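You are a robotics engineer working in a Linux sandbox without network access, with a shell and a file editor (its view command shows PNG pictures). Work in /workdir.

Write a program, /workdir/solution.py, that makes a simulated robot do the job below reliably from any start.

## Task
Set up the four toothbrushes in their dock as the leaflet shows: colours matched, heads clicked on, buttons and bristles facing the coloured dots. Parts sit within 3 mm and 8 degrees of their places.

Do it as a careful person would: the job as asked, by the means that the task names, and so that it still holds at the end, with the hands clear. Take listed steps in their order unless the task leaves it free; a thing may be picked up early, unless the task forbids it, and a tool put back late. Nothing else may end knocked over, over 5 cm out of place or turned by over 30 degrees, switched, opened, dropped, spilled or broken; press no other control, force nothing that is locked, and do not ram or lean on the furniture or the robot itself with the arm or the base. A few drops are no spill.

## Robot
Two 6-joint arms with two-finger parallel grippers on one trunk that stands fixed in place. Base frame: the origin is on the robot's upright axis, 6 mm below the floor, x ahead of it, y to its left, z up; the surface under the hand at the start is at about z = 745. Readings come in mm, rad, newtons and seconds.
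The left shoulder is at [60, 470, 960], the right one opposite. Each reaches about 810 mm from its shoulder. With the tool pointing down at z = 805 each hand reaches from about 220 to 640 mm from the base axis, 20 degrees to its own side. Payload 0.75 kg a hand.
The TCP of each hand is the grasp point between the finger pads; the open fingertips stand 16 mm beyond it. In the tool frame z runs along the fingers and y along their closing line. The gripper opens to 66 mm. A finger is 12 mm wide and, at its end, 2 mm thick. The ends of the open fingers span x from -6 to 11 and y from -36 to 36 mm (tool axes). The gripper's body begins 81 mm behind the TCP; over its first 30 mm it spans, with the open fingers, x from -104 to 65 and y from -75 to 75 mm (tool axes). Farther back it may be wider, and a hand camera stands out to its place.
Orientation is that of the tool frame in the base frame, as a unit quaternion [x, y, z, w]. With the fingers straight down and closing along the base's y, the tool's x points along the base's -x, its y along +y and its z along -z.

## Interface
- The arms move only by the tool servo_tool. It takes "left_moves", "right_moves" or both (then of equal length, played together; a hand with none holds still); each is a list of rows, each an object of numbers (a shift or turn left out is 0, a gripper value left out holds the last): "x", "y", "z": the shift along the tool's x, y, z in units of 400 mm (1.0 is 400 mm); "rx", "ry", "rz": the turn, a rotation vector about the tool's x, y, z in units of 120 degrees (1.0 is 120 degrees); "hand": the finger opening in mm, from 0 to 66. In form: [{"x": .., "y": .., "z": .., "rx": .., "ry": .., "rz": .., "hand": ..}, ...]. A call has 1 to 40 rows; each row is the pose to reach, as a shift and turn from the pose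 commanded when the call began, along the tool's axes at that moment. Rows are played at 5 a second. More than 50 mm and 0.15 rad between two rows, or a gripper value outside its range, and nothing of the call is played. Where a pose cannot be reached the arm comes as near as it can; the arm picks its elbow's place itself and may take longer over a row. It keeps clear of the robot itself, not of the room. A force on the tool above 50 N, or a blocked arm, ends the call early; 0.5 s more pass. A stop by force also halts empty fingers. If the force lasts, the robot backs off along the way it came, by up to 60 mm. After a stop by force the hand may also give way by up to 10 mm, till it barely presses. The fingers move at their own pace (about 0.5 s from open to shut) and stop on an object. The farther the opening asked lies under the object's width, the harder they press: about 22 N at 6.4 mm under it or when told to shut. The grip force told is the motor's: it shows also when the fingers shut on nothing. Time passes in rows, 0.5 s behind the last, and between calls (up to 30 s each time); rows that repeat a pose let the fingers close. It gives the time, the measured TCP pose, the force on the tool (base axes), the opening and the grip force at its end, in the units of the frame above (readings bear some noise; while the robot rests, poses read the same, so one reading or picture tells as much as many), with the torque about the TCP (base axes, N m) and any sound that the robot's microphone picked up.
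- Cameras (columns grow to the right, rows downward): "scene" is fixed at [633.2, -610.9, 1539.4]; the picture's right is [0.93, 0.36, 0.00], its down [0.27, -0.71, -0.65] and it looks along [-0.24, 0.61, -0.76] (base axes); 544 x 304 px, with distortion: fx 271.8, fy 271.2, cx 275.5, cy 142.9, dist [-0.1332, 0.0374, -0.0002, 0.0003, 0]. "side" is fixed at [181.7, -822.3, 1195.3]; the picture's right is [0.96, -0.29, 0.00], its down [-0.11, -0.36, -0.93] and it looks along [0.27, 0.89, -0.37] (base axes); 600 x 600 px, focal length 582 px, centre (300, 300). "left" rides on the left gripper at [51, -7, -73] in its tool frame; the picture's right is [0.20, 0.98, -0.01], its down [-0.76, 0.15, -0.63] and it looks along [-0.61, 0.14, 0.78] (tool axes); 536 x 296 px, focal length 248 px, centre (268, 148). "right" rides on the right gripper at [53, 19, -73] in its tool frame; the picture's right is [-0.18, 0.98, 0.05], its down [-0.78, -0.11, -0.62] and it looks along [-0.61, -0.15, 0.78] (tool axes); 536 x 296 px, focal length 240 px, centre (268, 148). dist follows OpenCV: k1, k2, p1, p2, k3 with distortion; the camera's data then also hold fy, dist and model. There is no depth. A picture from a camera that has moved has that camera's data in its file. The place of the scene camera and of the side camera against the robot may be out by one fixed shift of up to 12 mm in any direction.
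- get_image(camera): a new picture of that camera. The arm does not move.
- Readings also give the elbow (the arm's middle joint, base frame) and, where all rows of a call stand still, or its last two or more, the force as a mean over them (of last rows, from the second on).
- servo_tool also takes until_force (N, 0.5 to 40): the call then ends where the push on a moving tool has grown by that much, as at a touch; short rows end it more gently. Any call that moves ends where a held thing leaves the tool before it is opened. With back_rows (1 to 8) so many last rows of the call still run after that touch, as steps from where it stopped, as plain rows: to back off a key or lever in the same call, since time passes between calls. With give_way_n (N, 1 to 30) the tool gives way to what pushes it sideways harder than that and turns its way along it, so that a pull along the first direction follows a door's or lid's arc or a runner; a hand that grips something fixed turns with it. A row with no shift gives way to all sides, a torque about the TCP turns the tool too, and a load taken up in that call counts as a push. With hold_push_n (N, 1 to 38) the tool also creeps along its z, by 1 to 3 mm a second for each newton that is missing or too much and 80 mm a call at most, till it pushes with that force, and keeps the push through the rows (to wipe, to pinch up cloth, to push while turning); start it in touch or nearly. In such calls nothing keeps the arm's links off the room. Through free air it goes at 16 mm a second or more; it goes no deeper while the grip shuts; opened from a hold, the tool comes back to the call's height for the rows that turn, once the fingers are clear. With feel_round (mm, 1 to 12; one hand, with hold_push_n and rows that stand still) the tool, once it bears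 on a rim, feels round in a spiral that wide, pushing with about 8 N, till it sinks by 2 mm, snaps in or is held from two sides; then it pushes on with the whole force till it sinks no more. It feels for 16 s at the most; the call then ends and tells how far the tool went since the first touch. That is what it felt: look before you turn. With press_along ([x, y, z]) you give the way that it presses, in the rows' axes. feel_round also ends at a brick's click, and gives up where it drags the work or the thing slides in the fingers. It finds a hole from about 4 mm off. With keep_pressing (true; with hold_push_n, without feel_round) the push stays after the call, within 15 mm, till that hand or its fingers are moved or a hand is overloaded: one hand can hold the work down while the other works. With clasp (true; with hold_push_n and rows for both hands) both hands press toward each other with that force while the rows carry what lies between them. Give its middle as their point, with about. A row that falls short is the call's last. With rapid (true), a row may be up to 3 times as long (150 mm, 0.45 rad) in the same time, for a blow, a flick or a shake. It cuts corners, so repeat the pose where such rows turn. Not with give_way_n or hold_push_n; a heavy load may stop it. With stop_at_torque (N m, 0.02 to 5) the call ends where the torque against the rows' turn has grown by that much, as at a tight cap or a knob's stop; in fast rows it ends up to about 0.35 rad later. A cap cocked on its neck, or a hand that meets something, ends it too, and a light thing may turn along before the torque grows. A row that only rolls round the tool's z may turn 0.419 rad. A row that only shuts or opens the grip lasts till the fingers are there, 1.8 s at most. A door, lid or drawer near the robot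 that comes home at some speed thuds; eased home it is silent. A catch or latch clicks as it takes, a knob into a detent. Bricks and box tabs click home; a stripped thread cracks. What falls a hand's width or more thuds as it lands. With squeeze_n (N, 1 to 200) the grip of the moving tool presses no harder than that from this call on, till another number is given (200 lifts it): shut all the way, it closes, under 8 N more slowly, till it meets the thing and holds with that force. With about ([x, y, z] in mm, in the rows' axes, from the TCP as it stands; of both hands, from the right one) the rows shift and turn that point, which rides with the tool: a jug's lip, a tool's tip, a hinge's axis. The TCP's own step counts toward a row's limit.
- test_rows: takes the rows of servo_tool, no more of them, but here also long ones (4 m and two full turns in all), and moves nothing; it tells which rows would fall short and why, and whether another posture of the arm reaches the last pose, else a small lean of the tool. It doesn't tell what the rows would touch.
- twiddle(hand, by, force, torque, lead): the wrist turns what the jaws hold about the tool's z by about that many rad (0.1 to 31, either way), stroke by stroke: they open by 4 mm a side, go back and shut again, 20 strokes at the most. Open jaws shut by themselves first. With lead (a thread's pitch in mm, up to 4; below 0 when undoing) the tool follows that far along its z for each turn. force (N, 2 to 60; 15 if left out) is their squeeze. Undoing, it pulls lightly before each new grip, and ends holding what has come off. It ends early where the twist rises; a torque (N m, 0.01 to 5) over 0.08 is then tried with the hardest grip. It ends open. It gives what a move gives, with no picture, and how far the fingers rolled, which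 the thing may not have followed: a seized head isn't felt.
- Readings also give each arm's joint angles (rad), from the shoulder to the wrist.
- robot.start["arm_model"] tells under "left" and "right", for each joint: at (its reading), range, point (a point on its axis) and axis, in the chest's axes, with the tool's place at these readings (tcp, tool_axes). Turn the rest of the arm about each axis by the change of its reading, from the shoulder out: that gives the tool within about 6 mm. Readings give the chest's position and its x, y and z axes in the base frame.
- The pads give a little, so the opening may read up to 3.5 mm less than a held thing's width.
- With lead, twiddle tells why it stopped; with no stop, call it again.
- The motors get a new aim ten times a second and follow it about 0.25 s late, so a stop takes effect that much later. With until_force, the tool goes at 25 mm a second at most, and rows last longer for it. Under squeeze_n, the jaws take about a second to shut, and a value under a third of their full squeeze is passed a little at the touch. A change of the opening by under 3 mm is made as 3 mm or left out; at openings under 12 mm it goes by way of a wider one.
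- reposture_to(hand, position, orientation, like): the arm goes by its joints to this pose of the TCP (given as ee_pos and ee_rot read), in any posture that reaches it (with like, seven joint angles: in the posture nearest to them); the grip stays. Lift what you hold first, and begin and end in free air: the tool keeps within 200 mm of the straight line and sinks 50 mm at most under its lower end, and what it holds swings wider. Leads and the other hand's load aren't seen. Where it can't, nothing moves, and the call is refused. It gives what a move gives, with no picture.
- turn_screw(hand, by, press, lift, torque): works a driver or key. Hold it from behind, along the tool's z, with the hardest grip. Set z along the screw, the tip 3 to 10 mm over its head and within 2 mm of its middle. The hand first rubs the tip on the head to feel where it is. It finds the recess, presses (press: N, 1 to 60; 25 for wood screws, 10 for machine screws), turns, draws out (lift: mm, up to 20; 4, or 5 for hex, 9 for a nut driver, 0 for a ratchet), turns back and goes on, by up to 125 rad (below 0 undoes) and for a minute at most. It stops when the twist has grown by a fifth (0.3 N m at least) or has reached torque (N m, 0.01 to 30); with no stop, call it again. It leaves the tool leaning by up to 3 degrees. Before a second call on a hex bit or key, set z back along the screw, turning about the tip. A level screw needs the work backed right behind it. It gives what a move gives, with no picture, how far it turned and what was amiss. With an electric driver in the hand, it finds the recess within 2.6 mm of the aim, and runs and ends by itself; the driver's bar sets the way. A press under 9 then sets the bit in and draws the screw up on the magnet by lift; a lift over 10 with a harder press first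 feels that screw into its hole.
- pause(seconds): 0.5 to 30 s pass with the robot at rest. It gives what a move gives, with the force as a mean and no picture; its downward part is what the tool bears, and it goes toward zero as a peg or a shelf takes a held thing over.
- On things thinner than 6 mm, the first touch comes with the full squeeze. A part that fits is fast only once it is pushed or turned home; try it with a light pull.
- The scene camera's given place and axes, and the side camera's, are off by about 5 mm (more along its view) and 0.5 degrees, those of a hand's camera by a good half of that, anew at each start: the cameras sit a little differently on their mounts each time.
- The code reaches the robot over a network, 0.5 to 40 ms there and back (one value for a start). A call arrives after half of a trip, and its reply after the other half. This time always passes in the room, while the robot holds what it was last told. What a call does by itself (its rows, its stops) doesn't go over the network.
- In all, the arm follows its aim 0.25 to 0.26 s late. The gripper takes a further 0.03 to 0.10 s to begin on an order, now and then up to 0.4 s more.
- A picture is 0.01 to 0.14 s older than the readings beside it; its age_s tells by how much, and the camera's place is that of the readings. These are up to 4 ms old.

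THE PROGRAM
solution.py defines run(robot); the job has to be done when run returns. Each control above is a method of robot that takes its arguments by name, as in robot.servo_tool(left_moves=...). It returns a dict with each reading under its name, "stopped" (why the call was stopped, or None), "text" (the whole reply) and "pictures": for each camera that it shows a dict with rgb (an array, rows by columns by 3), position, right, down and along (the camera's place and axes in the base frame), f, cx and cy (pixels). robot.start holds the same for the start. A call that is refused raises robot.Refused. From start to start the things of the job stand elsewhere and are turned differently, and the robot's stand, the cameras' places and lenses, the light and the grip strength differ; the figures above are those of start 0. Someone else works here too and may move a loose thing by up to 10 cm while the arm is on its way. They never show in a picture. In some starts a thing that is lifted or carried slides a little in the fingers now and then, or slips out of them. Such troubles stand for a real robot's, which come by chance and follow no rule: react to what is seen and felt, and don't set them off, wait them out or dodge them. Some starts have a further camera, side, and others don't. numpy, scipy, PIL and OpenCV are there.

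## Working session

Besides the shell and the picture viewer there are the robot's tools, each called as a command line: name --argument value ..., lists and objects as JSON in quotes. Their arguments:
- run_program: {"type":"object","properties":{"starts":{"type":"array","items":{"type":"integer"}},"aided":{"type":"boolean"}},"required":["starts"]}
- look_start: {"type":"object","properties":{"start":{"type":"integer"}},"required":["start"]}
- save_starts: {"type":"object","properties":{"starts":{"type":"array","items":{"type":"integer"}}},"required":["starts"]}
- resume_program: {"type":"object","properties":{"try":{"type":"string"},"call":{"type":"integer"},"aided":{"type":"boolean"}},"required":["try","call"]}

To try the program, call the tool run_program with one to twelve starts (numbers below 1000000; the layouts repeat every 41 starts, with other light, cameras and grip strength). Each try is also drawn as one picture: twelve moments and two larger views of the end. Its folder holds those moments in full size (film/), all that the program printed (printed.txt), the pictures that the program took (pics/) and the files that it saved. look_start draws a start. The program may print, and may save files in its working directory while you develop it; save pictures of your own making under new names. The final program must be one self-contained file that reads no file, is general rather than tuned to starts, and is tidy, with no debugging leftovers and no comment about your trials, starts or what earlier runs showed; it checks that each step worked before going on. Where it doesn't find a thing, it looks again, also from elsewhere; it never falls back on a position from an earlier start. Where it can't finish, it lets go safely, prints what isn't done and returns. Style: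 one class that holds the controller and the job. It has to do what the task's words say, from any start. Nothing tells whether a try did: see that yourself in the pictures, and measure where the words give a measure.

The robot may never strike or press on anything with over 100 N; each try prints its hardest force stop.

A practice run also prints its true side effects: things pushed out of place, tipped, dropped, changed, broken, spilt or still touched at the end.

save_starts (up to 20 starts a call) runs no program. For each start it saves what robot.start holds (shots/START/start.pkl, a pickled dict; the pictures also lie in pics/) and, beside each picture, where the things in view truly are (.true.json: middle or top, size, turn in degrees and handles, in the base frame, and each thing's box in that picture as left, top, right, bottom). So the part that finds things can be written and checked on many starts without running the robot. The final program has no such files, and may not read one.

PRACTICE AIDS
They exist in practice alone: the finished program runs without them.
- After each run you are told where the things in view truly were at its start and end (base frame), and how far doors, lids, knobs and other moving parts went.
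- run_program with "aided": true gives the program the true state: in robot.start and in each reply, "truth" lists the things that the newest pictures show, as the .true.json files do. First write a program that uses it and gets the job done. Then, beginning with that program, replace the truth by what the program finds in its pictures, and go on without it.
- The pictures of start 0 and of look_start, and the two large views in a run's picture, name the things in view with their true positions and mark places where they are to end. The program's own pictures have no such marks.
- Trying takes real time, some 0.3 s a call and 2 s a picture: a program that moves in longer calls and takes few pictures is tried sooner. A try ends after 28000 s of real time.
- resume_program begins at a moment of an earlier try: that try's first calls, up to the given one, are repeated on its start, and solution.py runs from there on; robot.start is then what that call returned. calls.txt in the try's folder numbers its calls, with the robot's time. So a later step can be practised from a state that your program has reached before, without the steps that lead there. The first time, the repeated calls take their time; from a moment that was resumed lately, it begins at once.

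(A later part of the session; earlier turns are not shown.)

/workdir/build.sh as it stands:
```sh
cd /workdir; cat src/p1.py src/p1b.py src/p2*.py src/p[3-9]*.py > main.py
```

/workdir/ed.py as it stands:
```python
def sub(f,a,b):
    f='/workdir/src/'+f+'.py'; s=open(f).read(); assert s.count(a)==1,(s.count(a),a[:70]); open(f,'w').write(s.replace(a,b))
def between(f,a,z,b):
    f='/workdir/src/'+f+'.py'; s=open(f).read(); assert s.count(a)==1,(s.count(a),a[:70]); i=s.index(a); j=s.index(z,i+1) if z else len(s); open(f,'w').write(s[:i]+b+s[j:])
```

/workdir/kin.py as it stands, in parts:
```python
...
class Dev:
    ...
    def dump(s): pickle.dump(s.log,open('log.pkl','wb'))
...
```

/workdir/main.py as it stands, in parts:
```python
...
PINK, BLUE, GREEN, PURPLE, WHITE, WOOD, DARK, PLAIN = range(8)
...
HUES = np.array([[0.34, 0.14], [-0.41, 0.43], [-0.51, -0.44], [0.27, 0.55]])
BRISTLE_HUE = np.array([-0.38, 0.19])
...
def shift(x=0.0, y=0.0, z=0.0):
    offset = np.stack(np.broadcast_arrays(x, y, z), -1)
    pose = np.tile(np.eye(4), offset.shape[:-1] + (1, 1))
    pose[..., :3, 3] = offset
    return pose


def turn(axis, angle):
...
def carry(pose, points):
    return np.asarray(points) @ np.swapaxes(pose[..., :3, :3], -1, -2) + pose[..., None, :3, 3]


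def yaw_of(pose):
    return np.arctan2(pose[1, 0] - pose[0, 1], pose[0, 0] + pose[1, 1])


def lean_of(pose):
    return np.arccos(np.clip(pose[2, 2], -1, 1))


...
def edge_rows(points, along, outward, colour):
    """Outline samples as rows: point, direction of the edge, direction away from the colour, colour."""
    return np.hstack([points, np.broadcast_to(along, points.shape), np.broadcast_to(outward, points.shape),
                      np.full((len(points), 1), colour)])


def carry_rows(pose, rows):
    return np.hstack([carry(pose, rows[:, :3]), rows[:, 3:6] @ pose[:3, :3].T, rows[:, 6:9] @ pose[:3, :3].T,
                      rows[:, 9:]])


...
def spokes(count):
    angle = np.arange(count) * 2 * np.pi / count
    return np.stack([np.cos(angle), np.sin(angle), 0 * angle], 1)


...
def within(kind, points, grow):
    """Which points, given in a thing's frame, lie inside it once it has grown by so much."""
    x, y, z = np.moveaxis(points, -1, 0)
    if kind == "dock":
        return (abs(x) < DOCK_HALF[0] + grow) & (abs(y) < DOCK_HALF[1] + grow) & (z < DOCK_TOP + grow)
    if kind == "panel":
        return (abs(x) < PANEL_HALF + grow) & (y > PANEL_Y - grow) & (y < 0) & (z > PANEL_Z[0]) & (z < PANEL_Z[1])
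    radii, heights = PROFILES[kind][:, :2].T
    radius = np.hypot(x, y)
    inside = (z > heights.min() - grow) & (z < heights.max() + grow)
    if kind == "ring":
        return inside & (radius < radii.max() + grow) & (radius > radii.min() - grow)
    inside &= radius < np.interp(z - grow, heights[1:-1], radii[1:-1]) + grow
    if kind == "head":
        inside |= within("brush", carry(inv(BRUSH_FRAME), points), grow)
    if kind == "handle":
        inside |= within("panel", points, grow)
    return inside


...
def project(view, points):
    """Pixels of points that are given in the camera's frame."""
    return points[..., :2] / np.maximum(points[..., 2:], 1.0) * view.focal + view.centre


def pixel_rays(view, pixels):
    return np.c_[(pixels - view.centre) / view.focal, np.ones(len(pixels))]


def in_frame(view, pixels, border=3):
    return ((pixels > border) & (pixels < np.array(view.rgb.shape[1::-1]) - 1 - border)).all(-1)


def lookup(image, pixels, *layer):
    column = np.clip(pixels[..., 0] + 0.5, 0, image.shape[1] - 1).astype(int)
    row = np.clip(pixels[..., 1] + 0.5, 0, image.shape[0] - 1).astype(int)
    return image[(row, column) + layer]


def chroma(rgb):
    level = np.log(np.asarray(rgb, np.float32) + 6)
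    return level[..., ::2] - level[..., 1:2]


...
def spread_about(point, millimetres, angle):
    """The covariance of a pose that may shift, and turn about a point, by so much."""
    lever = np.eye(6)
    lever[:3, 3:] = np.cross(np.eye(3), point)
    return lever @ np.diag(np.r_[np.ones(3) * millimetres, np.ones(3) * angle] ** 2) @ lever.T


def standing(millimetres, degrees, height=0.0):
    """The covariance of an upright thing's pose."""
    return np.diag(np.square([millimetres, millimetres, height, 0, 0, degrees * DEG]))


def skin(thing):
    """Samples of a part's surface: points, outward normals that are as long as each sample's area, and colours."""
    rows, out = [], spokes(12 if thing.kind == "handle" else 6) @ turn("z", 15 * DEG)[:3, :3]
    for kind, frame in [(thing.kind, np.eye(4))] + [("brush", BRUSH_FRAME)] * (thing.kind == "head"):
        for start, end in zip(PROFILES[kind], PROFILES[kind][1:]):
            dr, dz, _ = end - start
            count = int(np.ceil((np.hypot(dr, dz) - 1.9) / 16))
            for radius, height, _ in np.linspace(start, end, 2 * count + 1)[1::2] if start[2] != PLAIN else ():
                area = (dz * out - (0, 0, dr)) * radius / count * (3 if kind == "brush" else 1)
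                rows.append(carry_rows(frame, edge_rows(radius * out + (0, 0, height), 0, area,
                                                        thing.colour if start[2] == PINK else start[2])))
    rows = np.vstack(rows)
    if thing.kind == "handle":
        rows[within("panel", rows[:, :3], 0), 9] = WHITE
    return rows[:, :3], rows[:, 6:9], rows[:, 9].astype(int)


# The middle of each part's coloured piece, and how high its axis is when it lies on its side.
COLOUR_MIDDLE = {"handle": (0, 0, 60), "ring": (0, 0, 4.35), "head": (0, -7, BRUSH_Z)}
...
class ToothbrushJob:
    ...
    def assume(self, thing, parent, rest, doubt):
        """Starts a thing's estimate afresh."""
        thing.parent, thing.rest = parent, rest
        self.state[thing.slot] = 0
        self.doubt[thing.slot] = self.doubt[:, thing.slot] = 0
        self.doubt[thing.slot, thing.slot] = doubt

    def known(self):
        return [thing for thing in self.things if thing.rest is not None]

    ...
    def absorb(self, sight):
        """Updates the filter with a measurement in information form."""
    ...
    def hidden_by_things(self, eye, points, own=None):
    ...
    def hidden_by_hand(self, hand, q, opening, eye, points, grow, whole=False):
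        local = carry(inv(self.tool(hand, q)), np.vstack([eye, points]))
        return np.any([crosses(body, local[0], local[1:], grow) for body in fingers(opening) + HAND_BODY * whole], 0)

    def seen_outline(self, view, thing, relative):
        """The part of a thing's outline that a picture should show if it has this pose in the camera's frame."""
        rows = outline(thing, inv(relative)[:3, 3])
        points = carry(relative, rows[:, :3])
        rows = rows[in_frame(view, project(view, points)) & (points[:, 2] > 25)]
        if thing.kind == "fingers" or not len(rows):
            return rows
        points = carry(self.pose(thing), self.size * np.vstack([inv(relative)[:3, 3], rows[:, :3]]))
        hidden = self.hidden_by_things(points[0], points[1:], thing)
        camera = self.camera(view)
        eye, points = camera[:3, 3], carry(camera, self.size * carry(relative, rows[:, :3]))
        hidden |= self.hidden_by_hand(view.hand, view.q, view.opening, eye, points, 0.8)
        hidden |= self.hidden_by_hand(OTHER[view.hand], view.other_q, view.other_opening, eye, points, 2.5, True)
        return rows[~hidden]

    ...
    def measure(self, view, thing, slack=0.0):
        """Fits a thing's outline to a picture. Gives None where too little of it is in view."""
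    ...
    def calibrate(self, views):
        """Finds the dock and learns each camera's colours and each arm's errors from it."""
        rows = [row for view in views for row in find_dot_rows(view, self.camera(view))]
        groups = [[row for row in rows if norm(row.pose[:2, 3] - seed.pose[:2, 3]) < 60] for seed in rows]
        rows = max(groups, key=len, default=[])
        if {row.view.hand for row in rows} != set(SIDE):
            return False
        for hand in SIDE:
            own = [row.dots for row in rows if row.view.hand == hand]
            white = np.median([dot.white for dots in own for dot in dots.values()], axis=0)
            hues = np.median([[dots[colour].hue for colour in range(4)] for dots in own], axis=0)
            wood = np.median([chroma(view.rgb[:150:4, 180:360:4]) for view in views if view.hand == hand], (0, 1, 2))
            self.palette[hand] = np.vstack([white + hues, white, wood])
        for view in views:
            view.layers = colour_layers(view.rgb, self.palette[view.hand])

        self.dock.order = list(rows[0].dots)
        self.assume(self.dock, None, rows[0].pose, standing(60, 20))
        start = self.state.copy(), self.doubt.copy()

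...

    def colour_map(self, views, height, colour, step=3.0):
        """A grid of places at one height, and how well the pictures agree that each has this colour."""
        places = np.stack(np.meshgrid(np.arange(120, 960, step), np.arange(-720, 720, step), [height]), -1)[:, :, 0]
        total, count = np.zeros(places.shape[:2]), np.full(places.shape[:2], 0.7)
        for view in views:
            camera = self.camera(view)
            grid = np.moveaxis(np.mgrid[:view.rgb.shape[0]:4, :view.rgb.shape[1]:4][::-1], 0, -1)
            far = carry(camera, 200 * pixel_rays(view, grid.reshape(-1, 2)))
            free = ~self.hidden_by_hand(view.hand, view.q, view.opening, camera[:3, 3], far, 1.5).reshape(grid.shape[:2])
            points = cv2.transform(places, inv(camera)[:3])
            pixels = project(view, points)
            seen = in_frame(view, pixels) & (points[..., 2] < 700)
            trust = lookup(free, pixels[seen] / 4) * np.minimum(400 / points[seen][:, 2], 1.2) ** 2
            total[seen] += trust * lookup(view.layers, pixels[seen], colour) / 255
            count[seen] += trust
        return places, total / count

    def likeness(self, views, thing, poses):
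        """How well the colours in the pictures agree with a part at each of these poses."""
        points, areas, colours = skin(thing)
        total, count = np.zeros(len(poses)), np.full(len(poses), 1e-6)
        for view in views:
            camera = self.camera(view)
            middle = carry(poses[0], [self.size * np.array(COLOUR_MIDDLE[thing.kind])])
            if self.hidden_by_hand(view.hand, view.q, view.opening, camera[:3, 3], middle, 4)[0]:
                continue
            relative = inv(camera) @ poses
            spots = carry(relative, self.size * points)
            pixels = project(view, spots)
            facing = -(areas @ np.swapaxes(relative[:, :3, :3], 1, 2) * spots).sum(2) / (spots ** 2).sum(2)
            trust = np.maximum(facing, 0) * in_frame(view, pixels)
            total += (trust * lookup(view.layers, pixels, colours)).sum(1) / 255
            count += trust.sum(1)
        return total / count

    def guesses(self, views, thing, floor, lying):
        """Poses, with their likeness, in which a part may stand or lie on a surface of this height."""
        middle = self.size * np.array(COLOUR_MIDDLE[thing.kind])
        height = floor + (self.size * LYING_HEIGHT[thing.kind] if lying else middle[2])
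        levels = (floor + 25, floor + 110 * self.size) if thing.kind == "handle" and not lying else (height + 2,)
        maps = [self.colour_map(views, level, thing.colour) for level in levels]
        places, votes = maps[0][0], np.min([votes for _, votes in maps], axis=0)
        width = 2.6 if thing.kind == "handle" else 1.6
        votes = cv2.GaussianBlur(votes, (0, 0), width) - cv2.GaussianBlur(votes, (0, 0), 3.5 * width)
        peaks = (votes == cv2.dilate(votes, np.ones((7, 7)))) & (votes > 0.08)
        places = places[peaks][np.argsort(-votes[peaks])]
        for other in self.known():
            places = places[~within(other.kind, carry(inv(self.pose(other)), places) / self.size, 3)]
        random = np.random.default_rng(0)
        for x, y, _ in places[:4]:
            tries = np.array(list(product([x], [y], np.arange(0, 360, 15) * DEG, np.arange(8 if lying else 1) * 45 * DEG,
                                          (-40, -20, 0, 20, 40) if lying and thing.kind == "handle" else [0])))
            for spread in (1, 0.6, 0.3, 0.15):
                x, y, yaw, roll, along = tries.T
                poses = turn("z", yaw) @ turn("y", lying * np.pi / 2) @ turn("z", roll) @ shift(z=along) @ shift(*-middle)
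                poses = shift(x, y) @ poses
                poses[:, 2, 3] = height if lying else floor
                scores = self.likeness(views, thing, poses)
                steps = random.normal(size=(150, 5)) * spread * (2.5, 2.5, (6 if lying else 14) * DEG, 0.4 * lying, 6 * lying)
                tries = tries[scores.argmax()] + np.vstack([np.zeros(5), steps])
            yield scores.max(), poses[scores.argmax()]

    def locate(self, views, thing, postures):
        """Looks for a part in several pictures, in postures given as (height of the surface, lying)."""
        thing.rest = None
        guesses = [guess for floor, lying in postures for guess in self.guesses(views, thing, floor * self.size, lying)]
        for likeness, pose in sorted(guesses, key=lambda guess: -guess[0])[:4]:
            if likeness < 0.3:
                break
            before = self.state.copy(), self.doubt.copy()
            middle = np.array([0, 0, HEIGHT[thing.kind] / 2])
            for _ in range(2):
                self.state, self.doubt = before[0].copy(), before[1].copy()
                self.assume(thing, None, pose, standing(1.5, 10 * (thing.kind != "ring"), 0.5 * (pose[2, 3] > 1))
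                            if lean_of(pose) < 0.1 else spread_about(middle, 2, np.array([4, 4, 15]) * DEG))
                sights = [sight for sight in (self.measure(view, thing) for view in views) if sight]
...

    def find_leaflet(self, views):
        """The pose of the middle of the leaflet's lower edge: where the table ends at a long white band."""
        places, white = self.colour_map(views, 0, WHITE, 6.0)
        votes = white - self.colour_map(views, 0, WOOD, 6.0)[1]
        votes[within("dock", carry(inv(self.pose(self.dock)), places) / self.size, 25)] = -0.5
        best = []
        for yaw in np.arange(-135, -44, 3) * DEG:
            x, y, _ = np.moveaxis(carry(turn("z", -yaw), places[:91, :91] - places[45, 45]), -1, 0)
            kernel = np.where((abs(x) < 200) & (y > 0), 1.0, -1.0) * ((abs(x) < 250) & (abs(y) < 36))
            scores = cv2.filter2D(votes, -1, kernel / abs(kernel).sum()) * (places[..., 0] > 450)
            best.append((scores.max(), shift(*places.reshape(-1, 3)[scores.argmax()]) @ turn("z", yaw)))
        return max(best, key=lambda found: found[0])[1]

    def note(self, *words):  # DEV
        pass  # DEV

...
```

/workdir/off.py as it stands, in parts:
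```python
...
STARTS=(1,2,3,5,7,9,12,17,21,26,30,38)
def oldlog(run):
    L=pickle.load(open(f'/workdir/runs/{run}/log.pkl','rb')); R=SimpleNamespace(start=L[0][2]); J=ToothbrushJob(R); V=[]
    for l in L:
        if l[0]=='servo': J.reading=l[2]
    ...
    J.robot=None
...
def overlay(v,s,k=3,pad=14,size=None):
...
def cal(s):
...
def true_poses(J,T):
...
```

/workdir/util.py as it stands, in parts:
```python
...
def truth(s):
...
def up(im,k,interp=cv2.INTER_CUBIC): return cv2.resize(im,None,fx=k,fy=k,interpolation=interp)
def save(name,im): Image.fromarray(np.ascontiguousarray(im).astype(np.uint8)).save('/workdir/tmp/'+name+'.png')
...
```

View /workdir/tmp/a.png

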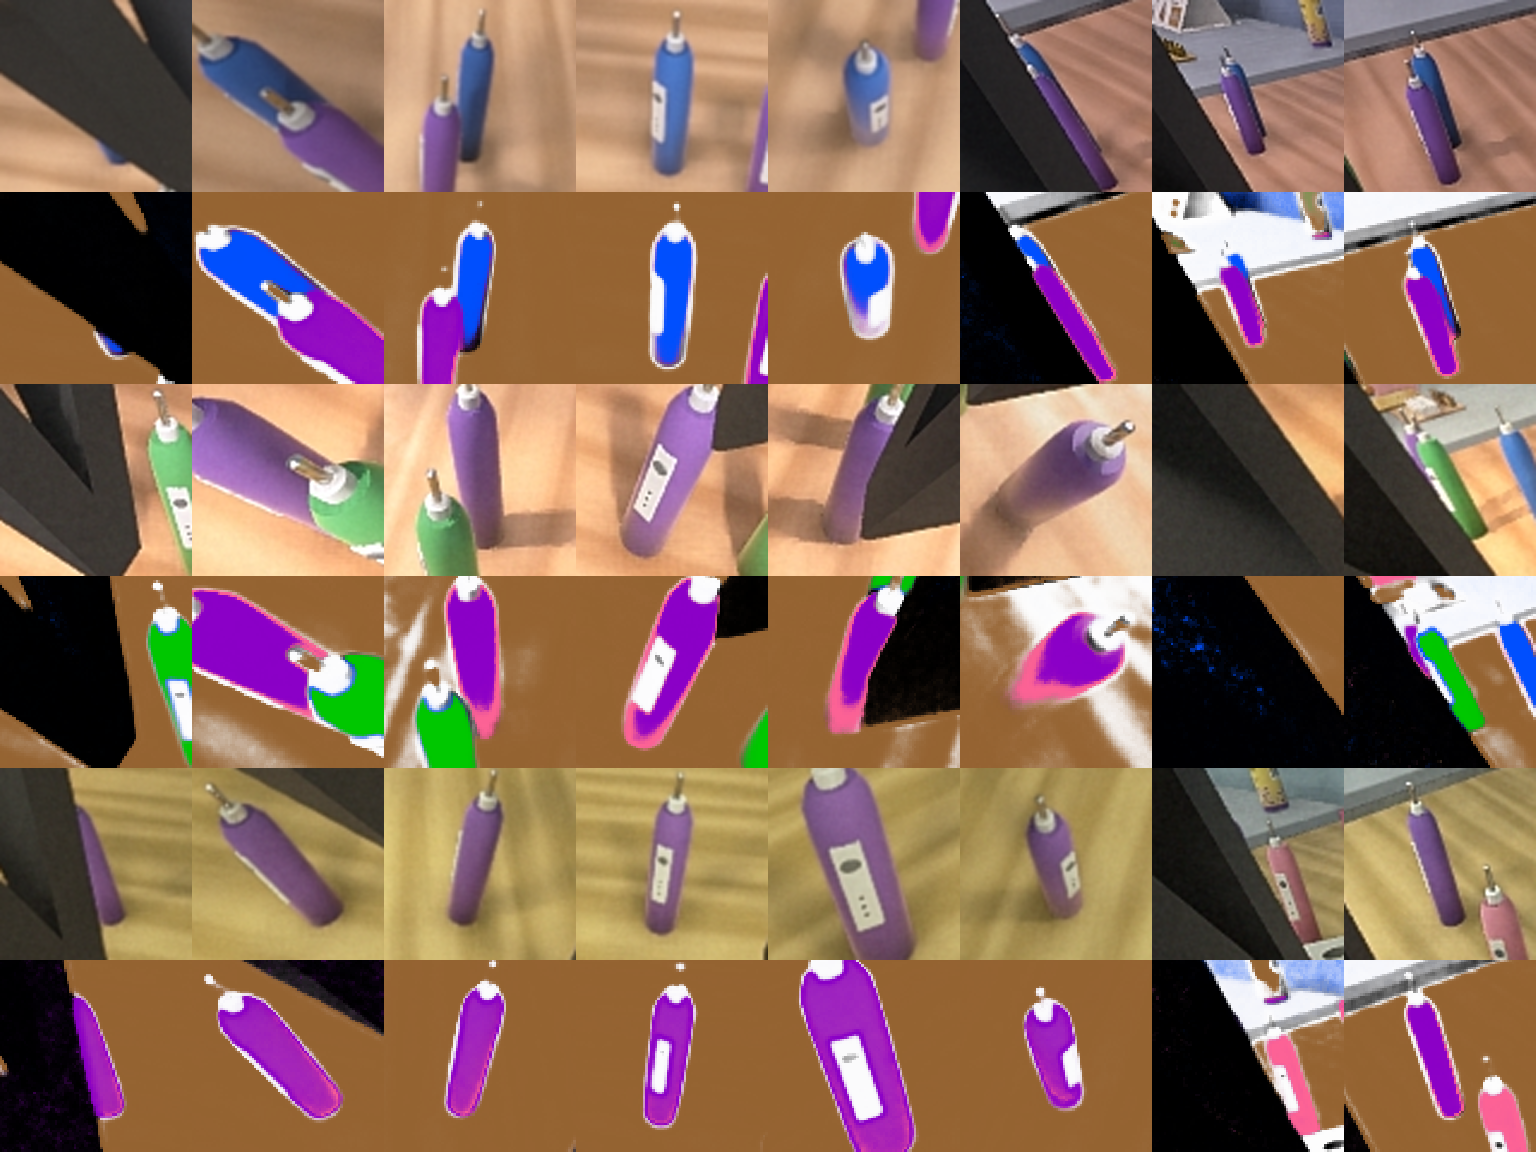

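```bash
cd /workdir && python3 - <<'E'
from ed import *
between('p1b','def skin(thing):','# The middle of each','''def skin(thing):
    """Samples of a part's surface: points, outward normals that are as long as each sample's area, and colours."""
    rows = []
    for kind, frame in [(thing.kind, np.eye(4))] + [("brush", BRUSH_FRAME)] * (thing.kind == "head"):
        for start, end in zip(PROFILES[kind], PROFILES[kind][1:]):
            dr, dz, _ = end - start
            count = int(np.ceil((np.hypot(dr, dz) - 1.9) / 12))
            for radius, height, _ in np.linspace(start, end, 2 * count + 1)[1::2] if start[2] != PLAIN else ():
                area = (dz * spokes(6) - (0, 0, dr)) * radius / count * (3 if kind == "brush" else 1)
                rows.append(carry_rows(frame, edge_rows(radius * spokes(6) + (0, 0, height), 0, area,
                                                        thing.colour if start[2] == PINK else start[2])))
    rows = np.vstack(rows)
    return rows[:, :3], rows[:, 6:9], rows[:, 9].astype(int)


''')
sub('p1','''    if kind == "panel":
        return (abs(x) < PANEL_HALF + grow) & (y > PANEL_Y - grow) & (y < 0) & (z > PANEL_Z[0]) & (z < PANEL_Z[1])
''','')
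sub('p1','''        inside |= within("panel", points, grow)''','''        inside |= (abs(x) < PANEL_HALF + grow) & (y > PANEL_Y - grow) & (y < 0) & (z > PANEL_Z[0]) & (z < PANEL_Z[1])''')
sub('p2','''            hues = np.median([[dots[colour].hue for colour in range(4)] for dots in own], axis=0)
''','''            hues = [max((dots[colour].hue for dots in own), key=norm) for colour in range(4)]
''')
between('p2b','    def colour_map(','    def likeness(','''    def colour_map(self, views, height, step=3.0):
        """A grid of places at one height, and how well the pictures agree that each has each colour."""
        places = np.stack(np.meshgrid(np.arange(120, 960, step), np.arange(-720, 720, step), [height]), -1)[:, :, 0]
        total, count = np.zeros(places.shape[:2] + (DARK,), np.float32), np.full(places.shape[:2], 0.7, np.float32)
        for view in views:
            camera = self.camera(view)
            grid = np.moveaxis(np.mgrid[:view.rgb.shape[0]:4, :view.rgb.shape[1]:4][::-1], 0, -1)
            far = carry(camera, 200 * pixel_rays(view, grid.reshape(-1, 2)))
            free = ~self.hidden_by_hand(view.hand, view.q, view.opening, camera[:3, 3], far, 1.5)
            points = cv2.transform(np.float32(places), inv(camera)[:3])
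            pixels, depth = np.float32(project(view, points)), points[..., 2]
            trust = cv2.remap(np.float32(free.reshape(grid.shape[:2])), pixels / 4, None, cv2.INTER_NEAREST)
            trust *= (depth > 30) * (depth < 700) * (400 / np.maximum(depth, 330)) ** 2
            total += trust[..., None] * cv2.remap(view.layers[..., :DARK], pixels, None, cv2.INTER_NEAREST)
            count += trust
        return places, total / (255 * count[..., None])

''')
between('p2b','    def guesses(','    def find_leaflet(','''    def guesses(self, views, thing, floor, lying):
        """Poses in which a part may stand or lie on a surface of this height."""
        middle = self.size * np.array(COLOUR_MIDDLE[thing.kind])
        height = floor + (self.size * LYING_HEIGHT[thing.kind] if lying else middle[2])
        levels = (floor + 25, floor + 110 * self.size) if thing.kind == "handle" and not lying else (height + 2,)
        maps = [self.colour_map(views, level) for level in levels]
        places, votes = maps[0][0], np.min([votes[..., thing.colour] for _, votes in maps], axis=0)
        width = 2.6 if thing.kind == "handle" else 1.6
        votes = cv2.GaussianBlur(votes, (0, 0), width) - cv2.GaussianBlur(votes, (0, 0), 3.5 * width)
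        peaks = (votes == cv2.dilate(votes, np.ones((7, 7)))) & (votes > 0.08) & (places[..., 0] < 830)
        places = places[peaks][np.argsort(-votes[peaks])]
        for other in self.known():
            places = places[~within(other.kind, carry(inv(self.pose(other)), places) / self.size, 3)]
        random = np.random.default_rng(0)
        for x, y, _ in places[:5]:
            tries = np.array(list(product([x], [y], np.arange(0, 360, 15) * DEG, np.arange(8 if lying else 1) * 45 * DEG,
                                          (-40, -20, 0, 20, 40) if lying and thing.kind == "handle" else [0])))
            for spread in (1, 0.6, 0.3, 0.15):
                x, y, yaw, roll, along = tries.T
                poses = turn("z", yaw) @ turn("y", lying * np.pi / 2) @ turn("z", roll) @ shift(z=along) @ shift(*-middle)
                poses = shift(x, y) @ poses
                poses[:, 2, 3] = height if lying else floor
                scores = self.likeness(views, thing, poses)
                steps = random.normal(size=(150, 5)) * spread * (2.5, 2.5, (6 if lying else 14) * DEG, 0.4 * lying, 6 * lying)
                tries = tries[scores.argmax()] + np.vstack([np.zeros(5), steps])
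            if scores.max() > 0.35:
                yield poses[scores.argmax()]

    def panel_turn(self, views, handle):
        """How far round a handle its white panel is from where it is thought to be."""
        pose, out = self.pose(handle), spokes(120) @ turn("z", np.pi / 2)[:3, :3]
        points = carry(pose, self.size * np.vstack([-PANEL_Y * out + (0, 0, z) for z in range(44, 80, 5)]))
        total, count = np.zeros(len(out)), np.full(len(out), 1.0)
        for view in views:
            camera = self.camera(view)
            rays = camera[:3, 3] - points
            facing = (rays.reshape(-1, len(out), 3) * (out @ pose[:3, :3].T)).sum(2).ravel() / norm(rays, axis=1)
            pixels = project(view, carry(inv(camera), points))
            trust = np.maximum(facing - 0.15, 0) * in_frame(view, pixels) * 300 / norm(rays, axis=1)
            trust *= ~(self.hidden_by_things(camera[:3, 3], points, handle) | self.hidden_by_hands(view, points))
            total += (trust * (0.5 - lookup(view.layers, pixels, handle.colour) / 255)).reshape(-1, len(out)).sum(0)
            count += trust.reshape(-1, len(out)).sum(0)
        best = sum(np.roll(total / count, step) for step in range(-7, 8)).argmax()
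        return (best * 3 * DEG + np.pi) % (2 * np.pi) - np.pi

    def adopt(self, views, thing, pose):
        """Takes a part to be at about this pose, refines that and tells how well the pictures bear it out."""
        self.assume(thing, None, pose, standing(1.5, 10 * (thing.kind != "ring"), 0.5 * (pose[2, 3] > 1))
                    if lean_of(pose) < 0.1 else spread_about((0, 0, HEIGHT[thing.kind] / 2), 2, np.array([4, 4, 15]) * DEG))
        if thing.kind == "handle":
            thing.rest = pose @ turn("z", self.panel_turn(views, thing))
        sights = [sight for sight in (self.measure(view, thing) for view in views) if sight]
        good = [sight for sight in sights if sight.good]
        for sight in good:
            self.absorb(sight)
        return sum((sight.fit - 0.4) * min(sight.contrast, 0.6) for sight in good) / (len(sights) + 2)

    def locate(self, views, thing, postures):
        """Looks for a part in several pictures, in postures given as (height of the surface, lying)."""
        thing.rest, merits = None, []
        for pose in [pose for floor, lying in postures for pose in self.guesses(views, thing, floor * self.size, lying)]:
            before = self.state.copy(), self.doubt.copy()
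            merits.append((self.adopt(views, thing, pose), self.pose(thing)))
            (self.state, self.doubt), thing.rest = before, None
        merit, pose = max(merits, key=lambda found: found[0], default=(0, None))
        self.note("locate", thing.name, [(round(m, 3), p[:3, 3].round().tolist()) for m, p in merits])  # DEV
        if merit > 0.04:
            self.adopt(views, thing, pose)
        return thing.rest is not None

''')
sub('p2b','''        places, white = self.colour_map(views, 0, WHITE, 6.0)
        votes = white - self.colour_map(views, 0, WOOD, 6.0)[1]
''','''        places, votes = self.colour_map(views, 0, 6.0)
        votes = votes[..., WHITE] - votes[..., WOOD]
''')
sub('p2','''    def seen_outline(''','''    def hidden_by_hands(self, view, points):
        eye = self.camera(view)[:3, 3]
        return (self.hidden_by_hand(view.hand, view.q, view.opening, eye, points, 0.8)
                | self.hidden_by_hand(OTHER[view.hand], view.other_q, view.other_opening, eye, points, 2.5, True))

    def seen_outline(''')
between('p2','''        camera = self.camera(view)
        eye, points = camera''','''        return rows[~hidden]''','''        hidden |= self.hidden_by_hands(view, carry(self.camera(view), self.size * carry(relative, rows[:, :3])))
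''')
E
cat > c5.py <<'E'
from off import *
for s in STARTS[int(sys.argv[1])::2]:
    J,V=oldlog(f'016_start{s}'); J.calibrate(V); t0=time.time(); N=[]; J.note=lambda *a:N.append(a)
    ok=[J.locate(V,t,[(HOLDER_TOP*(t.kind=='head'),False)]) for t in J.handles+J.heads+J.rings]
    T=true_poses(J,truth(s)); o=''
    for t in J.known()[1:]:
        P=J.pose(t); Q=min((Q for u,Q in T if u.name==t.name),key=lambda Q:norm(Q[:3,3]-P[:3,3])); o+=f" {norm(Q[:3,3]-P[:3,3]):.0f}"+(f"/{yaw_of(inv(Q)@P)/DEG:.0f}" if t.kind!='ring' else '')
    tr={};fa={}
    for _,n,M in N:
        for m,p in M:
            d=min(norm(Q[:3,3]-p) for u,Q in T if u.name==n); (tr if d<8 else fa).setdefault(n.split()[-1],[]).append(float(m))
    print(s,all(ok),round(time.time()-t0),o,{k:(min(tr[k]),max(fa.get(k,[0]))) for k in tr})
    del J.note
    for v in V: v.light=v.layers=None
    pickle.dump((J,V),open(f'tmp/cal{s}.pkl','wb'))
E
(python3 c5.py 0 > tmp/o1 & python3 c5.py 1 > tmp/o2; wait; cat tmp/o1 tmp/o2)
```

```text
1 True 19  1/-0 1/-1 0/-0 1/-1 0 1 1 1 1/-0 1/-2 1/-2 1/0 {'handle': (0.067, 0), 'head': (0.12, 0.019), 'ring': (0.115, 0.044)}
3 True 18  2/0 3/-162 2/-1 1/-0 4 3 3 2 1/2 2/1 1/-0 2/1 {'handle': (0.113, 0.0), 'head': (0.151, 0.018), 'ring': (0.122, 0.055)}
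7 True 24  1/-3 1/1 1/-1 1/-0 1 1 2 1 2/-1 1/-0 1/-1 1/-1 {'handle': (0.158, 0), 'head': (0.129, 0.011), 'ring': (0.112, 0.051)}
12 True 25  1/1 1/1 1/-1 1/1 2 2 2 1 2/0 2/-1 2/1 2/-0 {'handle': (0.109, 0), 'head': (0.133, 0.013), 'ring': (0.15, 0.044)}
21 True 19  0/-0 1/1 1/-0 1/-0 1 0 1 1 1/-3 1/-0 1/0 1/-0 {'handle': (0.144, 0), 'head': (0.072, 0.023), 'ring': (0.079, 0.049)}
30 True 20  2/-0 2/1 2/-1 3/2 2 2 1 2 2/-0 1/0 2/1 3/1 {'handle': (0.12, 0.002), 'head': (0.142, 0.018), 'ring': (0.123, 0.085)}
2 True 19  0/0 1/-0 1/-3 1/-148 2 1 1 1 1/3 1/2 1/-0 1/-0 {'handle': (0.127, 0.007), 'head': (0.131, 0.021), 'ring': (0.116, 0.037)}
5 False 21  2/-1 1/0 1/-0 1/-1 1 1 2 2/0 2/0 2/1 2/1 {'handle': (0.082, 0.0), 'head': (0.125, 0.024), 'ring': (0.081, 0.072)}
9 True 17  1/-1 1/0 0/-0 1/0 1 0 1 1 1/-1 1/-2 1/-0 2/-2 {'handle': (0.116, 0), 'head': (0.092, 0.012), 'ring': (0.088, 0.013)}
17 True 21  2/-1 3/1 2/-2 3/0 1 1 0 0 1/-2 1/1 1/0 1/0 {'handle': (0.109, 0.09), 'head': (0.094, 0.023), 'ring': (0.108, 0.051)}
26 True 23  1/-1 2/0 1/0 1/-1 3 2 1 3 2/-1 2/1 2/-1 3/1 {'handle': (0.092, 0.068), 'head': (0.128, 0.006), 'ring': (0.047, 0.037)}
38 True 21  1/0 1/1 1/2 1/-54 2 1 1 1 1/-1 1/-2 1/-1 2/-3 {'handle': (0.102, 0.0), 'head': (0.101, 0.004), 'ring': (0.104, 0.079)}
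```

```bash
cd /workdir && cat > d3.py <<'E'
from off import *
ims=[]
for s,name in ((3,'blue handle'),(2,'purple handle'),(38,'purple handle'),(5,'purple ring'),(26,'purple ring'),(26,'pink ring')):
    J,V=cal(s); T=true_poses(J,truth(s)); t,P=[x for x in T if x[0].name==name][0]; a=[]
    print(s,name,[u.name for u in J.things if u.rest is None],P[:3,3],yaw_of(P)/DEG)
    if t.rest is None: J.assume(t,None,P,standing(2,0))
    for v in V:
        m=J.measure(v,t)
        if m and len(a)<10: a.append(overlay(v,m,size=170,pad=6)); print(f'{m.fit:.2f}/{m.contrast:.2f}',end=' ')
    print()
    ims+=a+[a[0]*0]*(10-len(a))
save('a',grid(ims,10))
E
python3 d3.py
```

```text
3 blue handle [] [393.92 505.49   0.  ] -125.3617665328758
0.95/0.43 0.88/0.40 0.78/0.40 0.83/0.33 0.91/0.31 0.74/0.20 
2 purple handle [] [236.77 334.41   0.  ] -79.77224418626368
0.84/0.35 0.85/0.53 0.71/0.76 1.00/0.69 
38 purple handle [] [282.43 255.95   0.  ] -102.33079775034285
0.79/0.36 0.95/0.36 0.90/0.73 0.90/0.26 1.00/0.09 0.99/0.16 0.85/0.29 
5 purple ring ['blue ring'] [318.55 -40.31   0.  ] -161.37591162052584
0.71/0.83 0.77/0.28 0.82/0.14 0.71/0.08 0.75/0.70 0.69/0.71 0.77/0.78 0.87/0.19 0.75/0.01 
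26 purple ring [] [ 501.09 -256.51    0.  ] 134.66417546690369
0.64/0.23 0.70/0.07 0.69/0.33 0.64/0.91 0.81/0.58 0.38/0.92 0.62/0.99 0.65/0.63 0.82/0.59 0.67/0.58 
26 pink ring [] [ 258.58 -300.33    0.  ] 123.66417546690369
0.78/0.59 0.79/0.49 0.67/0.79 0.83/0.58 0.55/0.58 
```

View /workdir/tmp/a.png

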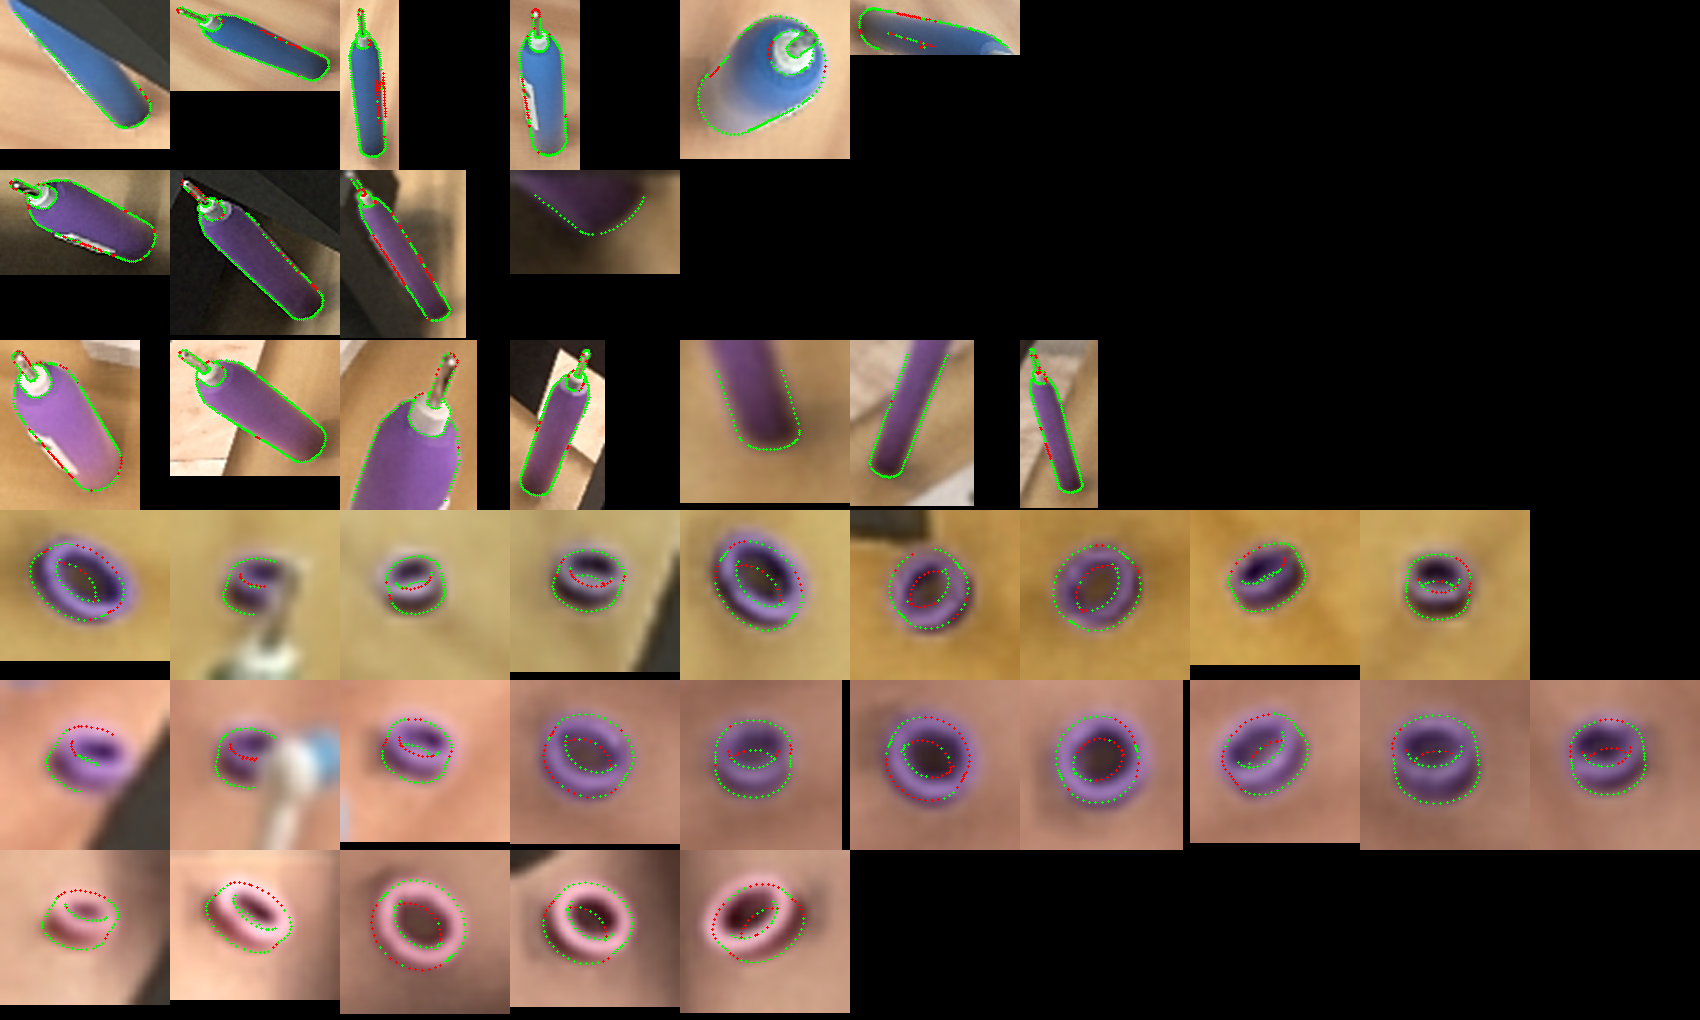

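```bash
cd /workdir && python3 - <<'E'
from ed import *
between('p2b','    def panel_turn(','    def adopt(','''    def panel_turn(self, views, handle):
        """How far round a handle its white panel is from where it is thought to be, and how plainly it shows."""
        pose, out = self.pose(handle), spokes(120) @ turn("z", np.pi / 2)[:3, :3]
        points = carry(pose, self.size * np.vstack([-PANEL_Y * out + (0, 0, z) for z in (52, 58, 64, 70, 75, 79, 93)]))
        total, count = np.zeros(len(out)), np.full(len(out), 1.0)
        for view in views:
            camera = self.camera(view)
            rays = camera[:3, 3] - points
            facing = (rays.reshape(-1, len(out), 3) * (out @ pose[:3, :3].T)).sum(2).ravel() / norm(rays, axis=1)
            pixels = project(view, carry(inv(camera), points))
            trust = np.maximum(facing - 0.1, 0) * in_frame(view, pixels) * (300 / norm(rays, axis=1)) ** 2
            trust *= ~(self.hidden_by_things(camera[:3, 3], points, handle) | self.hidden_by_hands(view, points))
            if trust.any():
                level = lookup(view.rgb, pixels).min(1) + 5.0
                pale = np.clip(4 * np.log(level / np.percentile(level[trust > 0], 30)), 0, 1)
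                total += (trust * (pale * lookup(view.layers, pixels, WHITE) / 255 - 0.2)).reshape(-1, len(out)).sum(0)
                count += trust.reshape(-1, len(out)).sum(0)
        votes = np.mean([np.roll(total / count, step) for step in range(-7, 8)], axis=0)
        return (votes.argmax() * 3 * DEG + np.pi) % (2 * np.pi) - np.pi, votes.max()

''')
sub('p2b','self.panel_turn(views, thing))','self.panel_turn(views, thing)[0])')
E
cat > d4.py <<'E'
from off import *
ims=[]
for s in STARTS:
    J,V=cal(s); T=true_poses(J,truth(s)); o=''
    for t,Q in T:
        if t.kind=='handle':
            a,c=J.panel_turn(V,t); o+=f" {yaw_of(inv(Q)@J.pose(t)@turn('z',a))/DEG:4.0f}/{c:.2f}"
    print(s,o)
    pl,vo=J.colour_map(V,0,6.); im=(vo[...,WOOD]*255).astype(np.uint8); im=np.dstack([im]*3)
    for t,Q in T: cv2.circle(im,(int((Q[0,3]-120)/6),int((Q[1,3]+720)/6)),1,(255,0,0),-1)
    ims.append(up(im.transpose(1,0,2)[::-1,::-1],2))
save('a',grid(ims,3))
J,V=cal(5); J.note=print; t=J.rings[BLUE]; print([Q[:3,3] for u,Q in true_poses(J,truth(5)) if u is t]); J.locate(V,t,[(0,False)])
Q=[Q for u,Q in true_poses(J,truth(5)) if u is t][0]; J.assume(t,None,Q,standing(2,0))
print([f'{m.fit:.2f}/{m.contrast:.2f}' for m in (J.measure(v,t) for v in V) if m], J.likeness(V,t,Q[None]))
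E
python3 d4.py
```

```text
1    -0/0.56  -13/0.33   -6/0.63    5/0.64
2     0/0.53    6/0.39    3/0.38    5/0.19
3     3/0.37    6/0.35    5/0.50    6/0.59
5    -7/0.51   -6/0.65   -6/0.48    5/0.27
7     3/0.34    7/0.39    5/0.60   -0/0.58
9    -1/0.50    0/0.56   -0/0.39    0/0.54
12    -5/0.59    1/0.53   -1/0.57    1/0.49
17    -1/0.54    7/0.48    4/0.49    6/0.57
21    -0/0.56    7/0.58    6/0.62   -0/0.55
26     5/0.54    6/0.57   -6/0.55    5/0.56
30    -0/0.56   -5/0.56    5/0.51    2/0.58
38     0/0.57    1/0.53   -4/0.37    9/0.20
[array([ 477.66, -141.58,    0.  ])]
locate blue ring []
['0.70/0.07', '0.86/0.30', '0.76/0.01', '0.92/0.10', '0.76/0.03', '0.75/0.11', '0.71/0.32', '0.81/0.09', '0.85/0.27', '0.92/0.54', '0.86/0.27', '0.93/0.22', '0.76/0.10', '0.76/0.23', '0.51/0.69'] [0.28]
```

View /workdir/tmp/a.png

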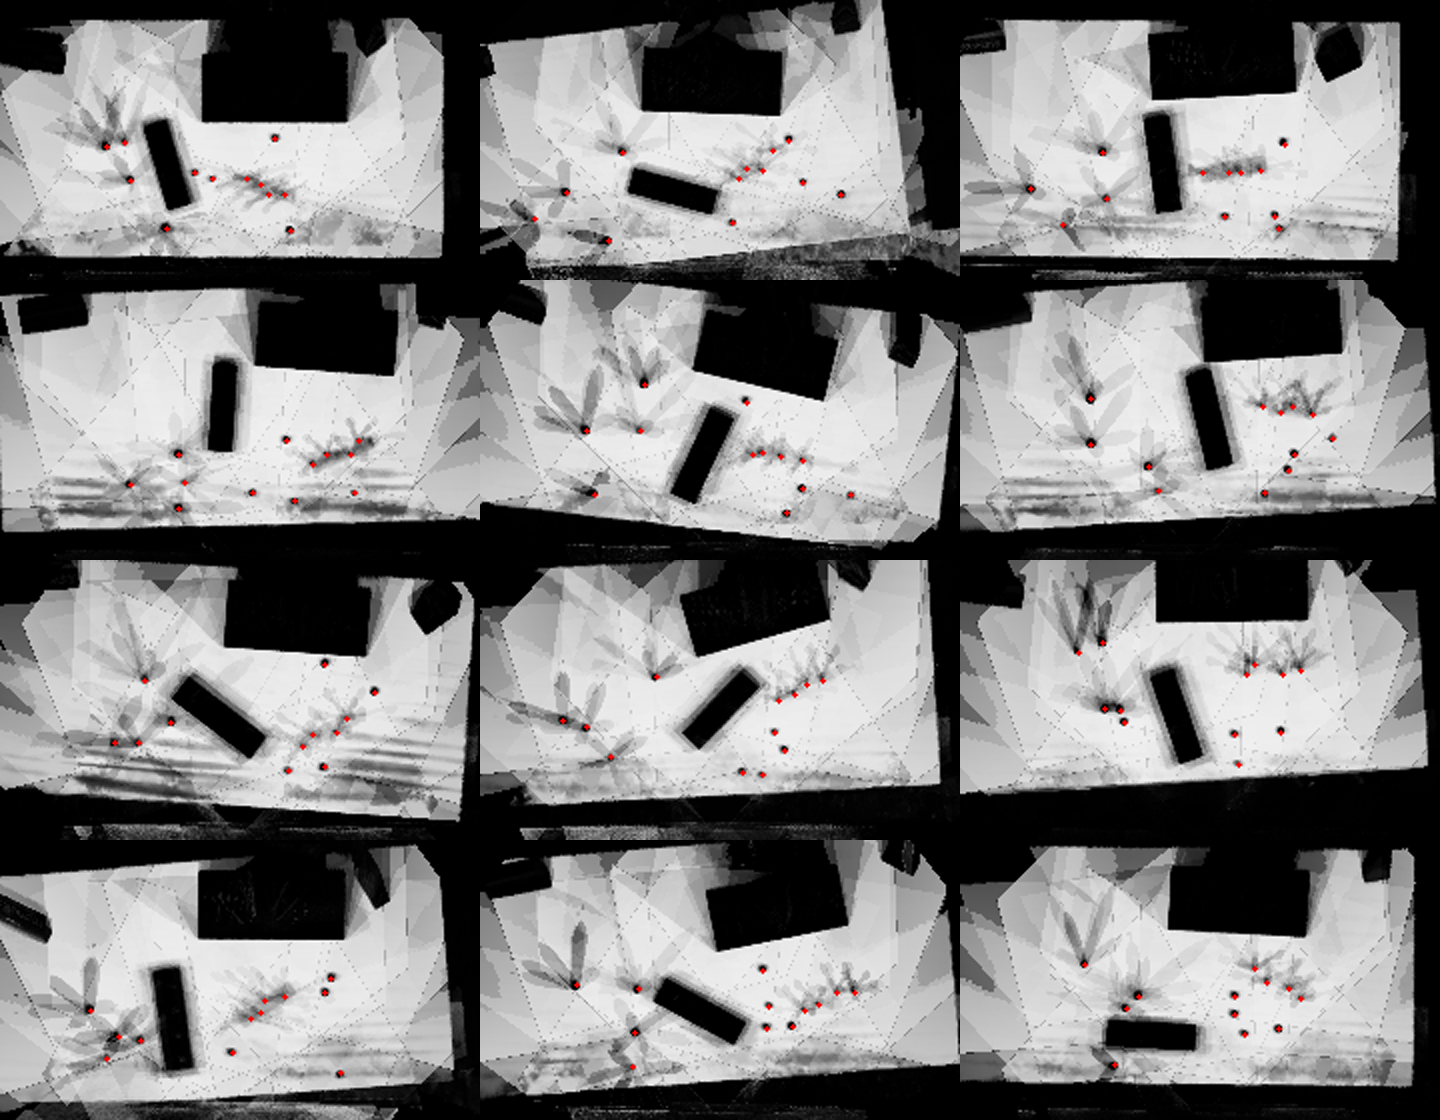

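```bash
cd /workdir && cat > d5.py <<'E'
from off import *
import main
def mk(mode,k):
  def colour_layers(rgb, palette):
    smooth = cv2.GaussianBlur(rgb, (0, 0), 0.7)
    hue = chroma(smooth) if mode==0 else cv2.GaussianBlur(chroma(rgb),(0,0),0.7)
    hue = hue+k*(hue-cv2.GaussianBlur(hue,(0,0),3))
    layers = np.zeros(rgb.shape[:2] + (PLAIN + 1,), np.float32)
    bristles = palette[WHITE] + BRISTLE_HUE * norm(palette[:WHITE] - palette[WHITE]) / norm(HUES)
    for colour, middle in [*enumerate(palette), (BLUE, bristles)]:
        for tint in {WOOD: (0, 0.4), WHITE: (0, 0.3)}.get(colour, (0, 0.3, 0.6)):
            away = hue - np.float32(middle + tint * (palette[WOOD] - palette[WHITE]))
            layers[..., colour] = np.maximum(layers[..., colour], (away[..., 0] ** 2 + away[..., 1] ** 2 + 0.004) ** -2)
    brightness = smooth.max(2)
    if mode==2:
        g=np.float32(smooth[...,1]); layers[...,WHITE]*=np.minimum(g/cv2.blur(g,(15,15))/0.9,1)**12
    layers /= layers.sum(2, keepdims=True)
    layers[..., DARK] = np.clip(2.2 - 3 * (brightness / np.percentile(brightness, 75)), 0, 1)
    layers[..., WHITE] *= 1 - layers[..., DARK]
    return (255 * layers).astype(np.uint8)
  return colour_layers
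D=[cal(s) for s in (5,9,21,26,30,12)]
J=D[0][0]; t=J.rings[BLUE]; J.assume(t,None,shift(477.66,-141.58),standing(1,0))
for mode,k in ((0,0),(1,0),(1,.4),(2,0),(2,.4)):
    f=mk(mode,k); R={}
    for J,V in D:
        for v in V: v.layers=f(v.rgb,J.palette[v.hand])
        for t in J.rings+J.heads[:1]+J.handles[1:2]:
            R.setdefault(t.name,[]).append((J.likeness(V,t,J.pose(t)[None])[0],np.percentile([m.contrast for m in (J.measure(v,t) for v in V) if m],25)))
    print(mode,k,{n:np.min(r,0).round(2).tolist() for n,r in R.items()})
E
python3 d5.py
```

```text
0 0 {'pink ring': [0.79, 0.49], 'blue ring': [0.28, 0.08], 'green ring': [0.44, 0.28], 'purple ring': [0.43, 0.14], 'head': [0.84, 0.16], 'blue handle': [0.49, 0.2]}
1 0 {'pink ring': [0.8, 0.51], 'blue ring': [0.3, 0.1], 'green ring': [0.5, 0.33], 'purple ring': [0.45, 0.15], 'head': [0.83, 0.17], 'blue handle': [0.51, 0.2]}
1 0.4 {'pink ring': [0.77, 0.48], 'blue ring': [0.45, 0.21], 'green ring': [0.63, 0.45], 'purple ring': [0.6, 0.28], 'head': [0.85, 0.21], 'blue handle': [0.55, 0.25]}
2 0 {'pink ring': [0.81, 0.49], 'blue ring': [0.41, 0.21], 'green ring': [0.51, 0.33], 'purple ring': [0.46, 0.16], 'head': [0.83, 0.17], 'blue handle': [0.54, 0.23]}
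2 0.4 {'pink ring': [0.77, 0.48], 'blue ring': [0.51, 0.31], 'green ring': [0.63, 0.46], 'purple ring': [0.61, 0.28], 'head': [0.86, 0.22], 'blue handle': [0.58, 0.28]}
```

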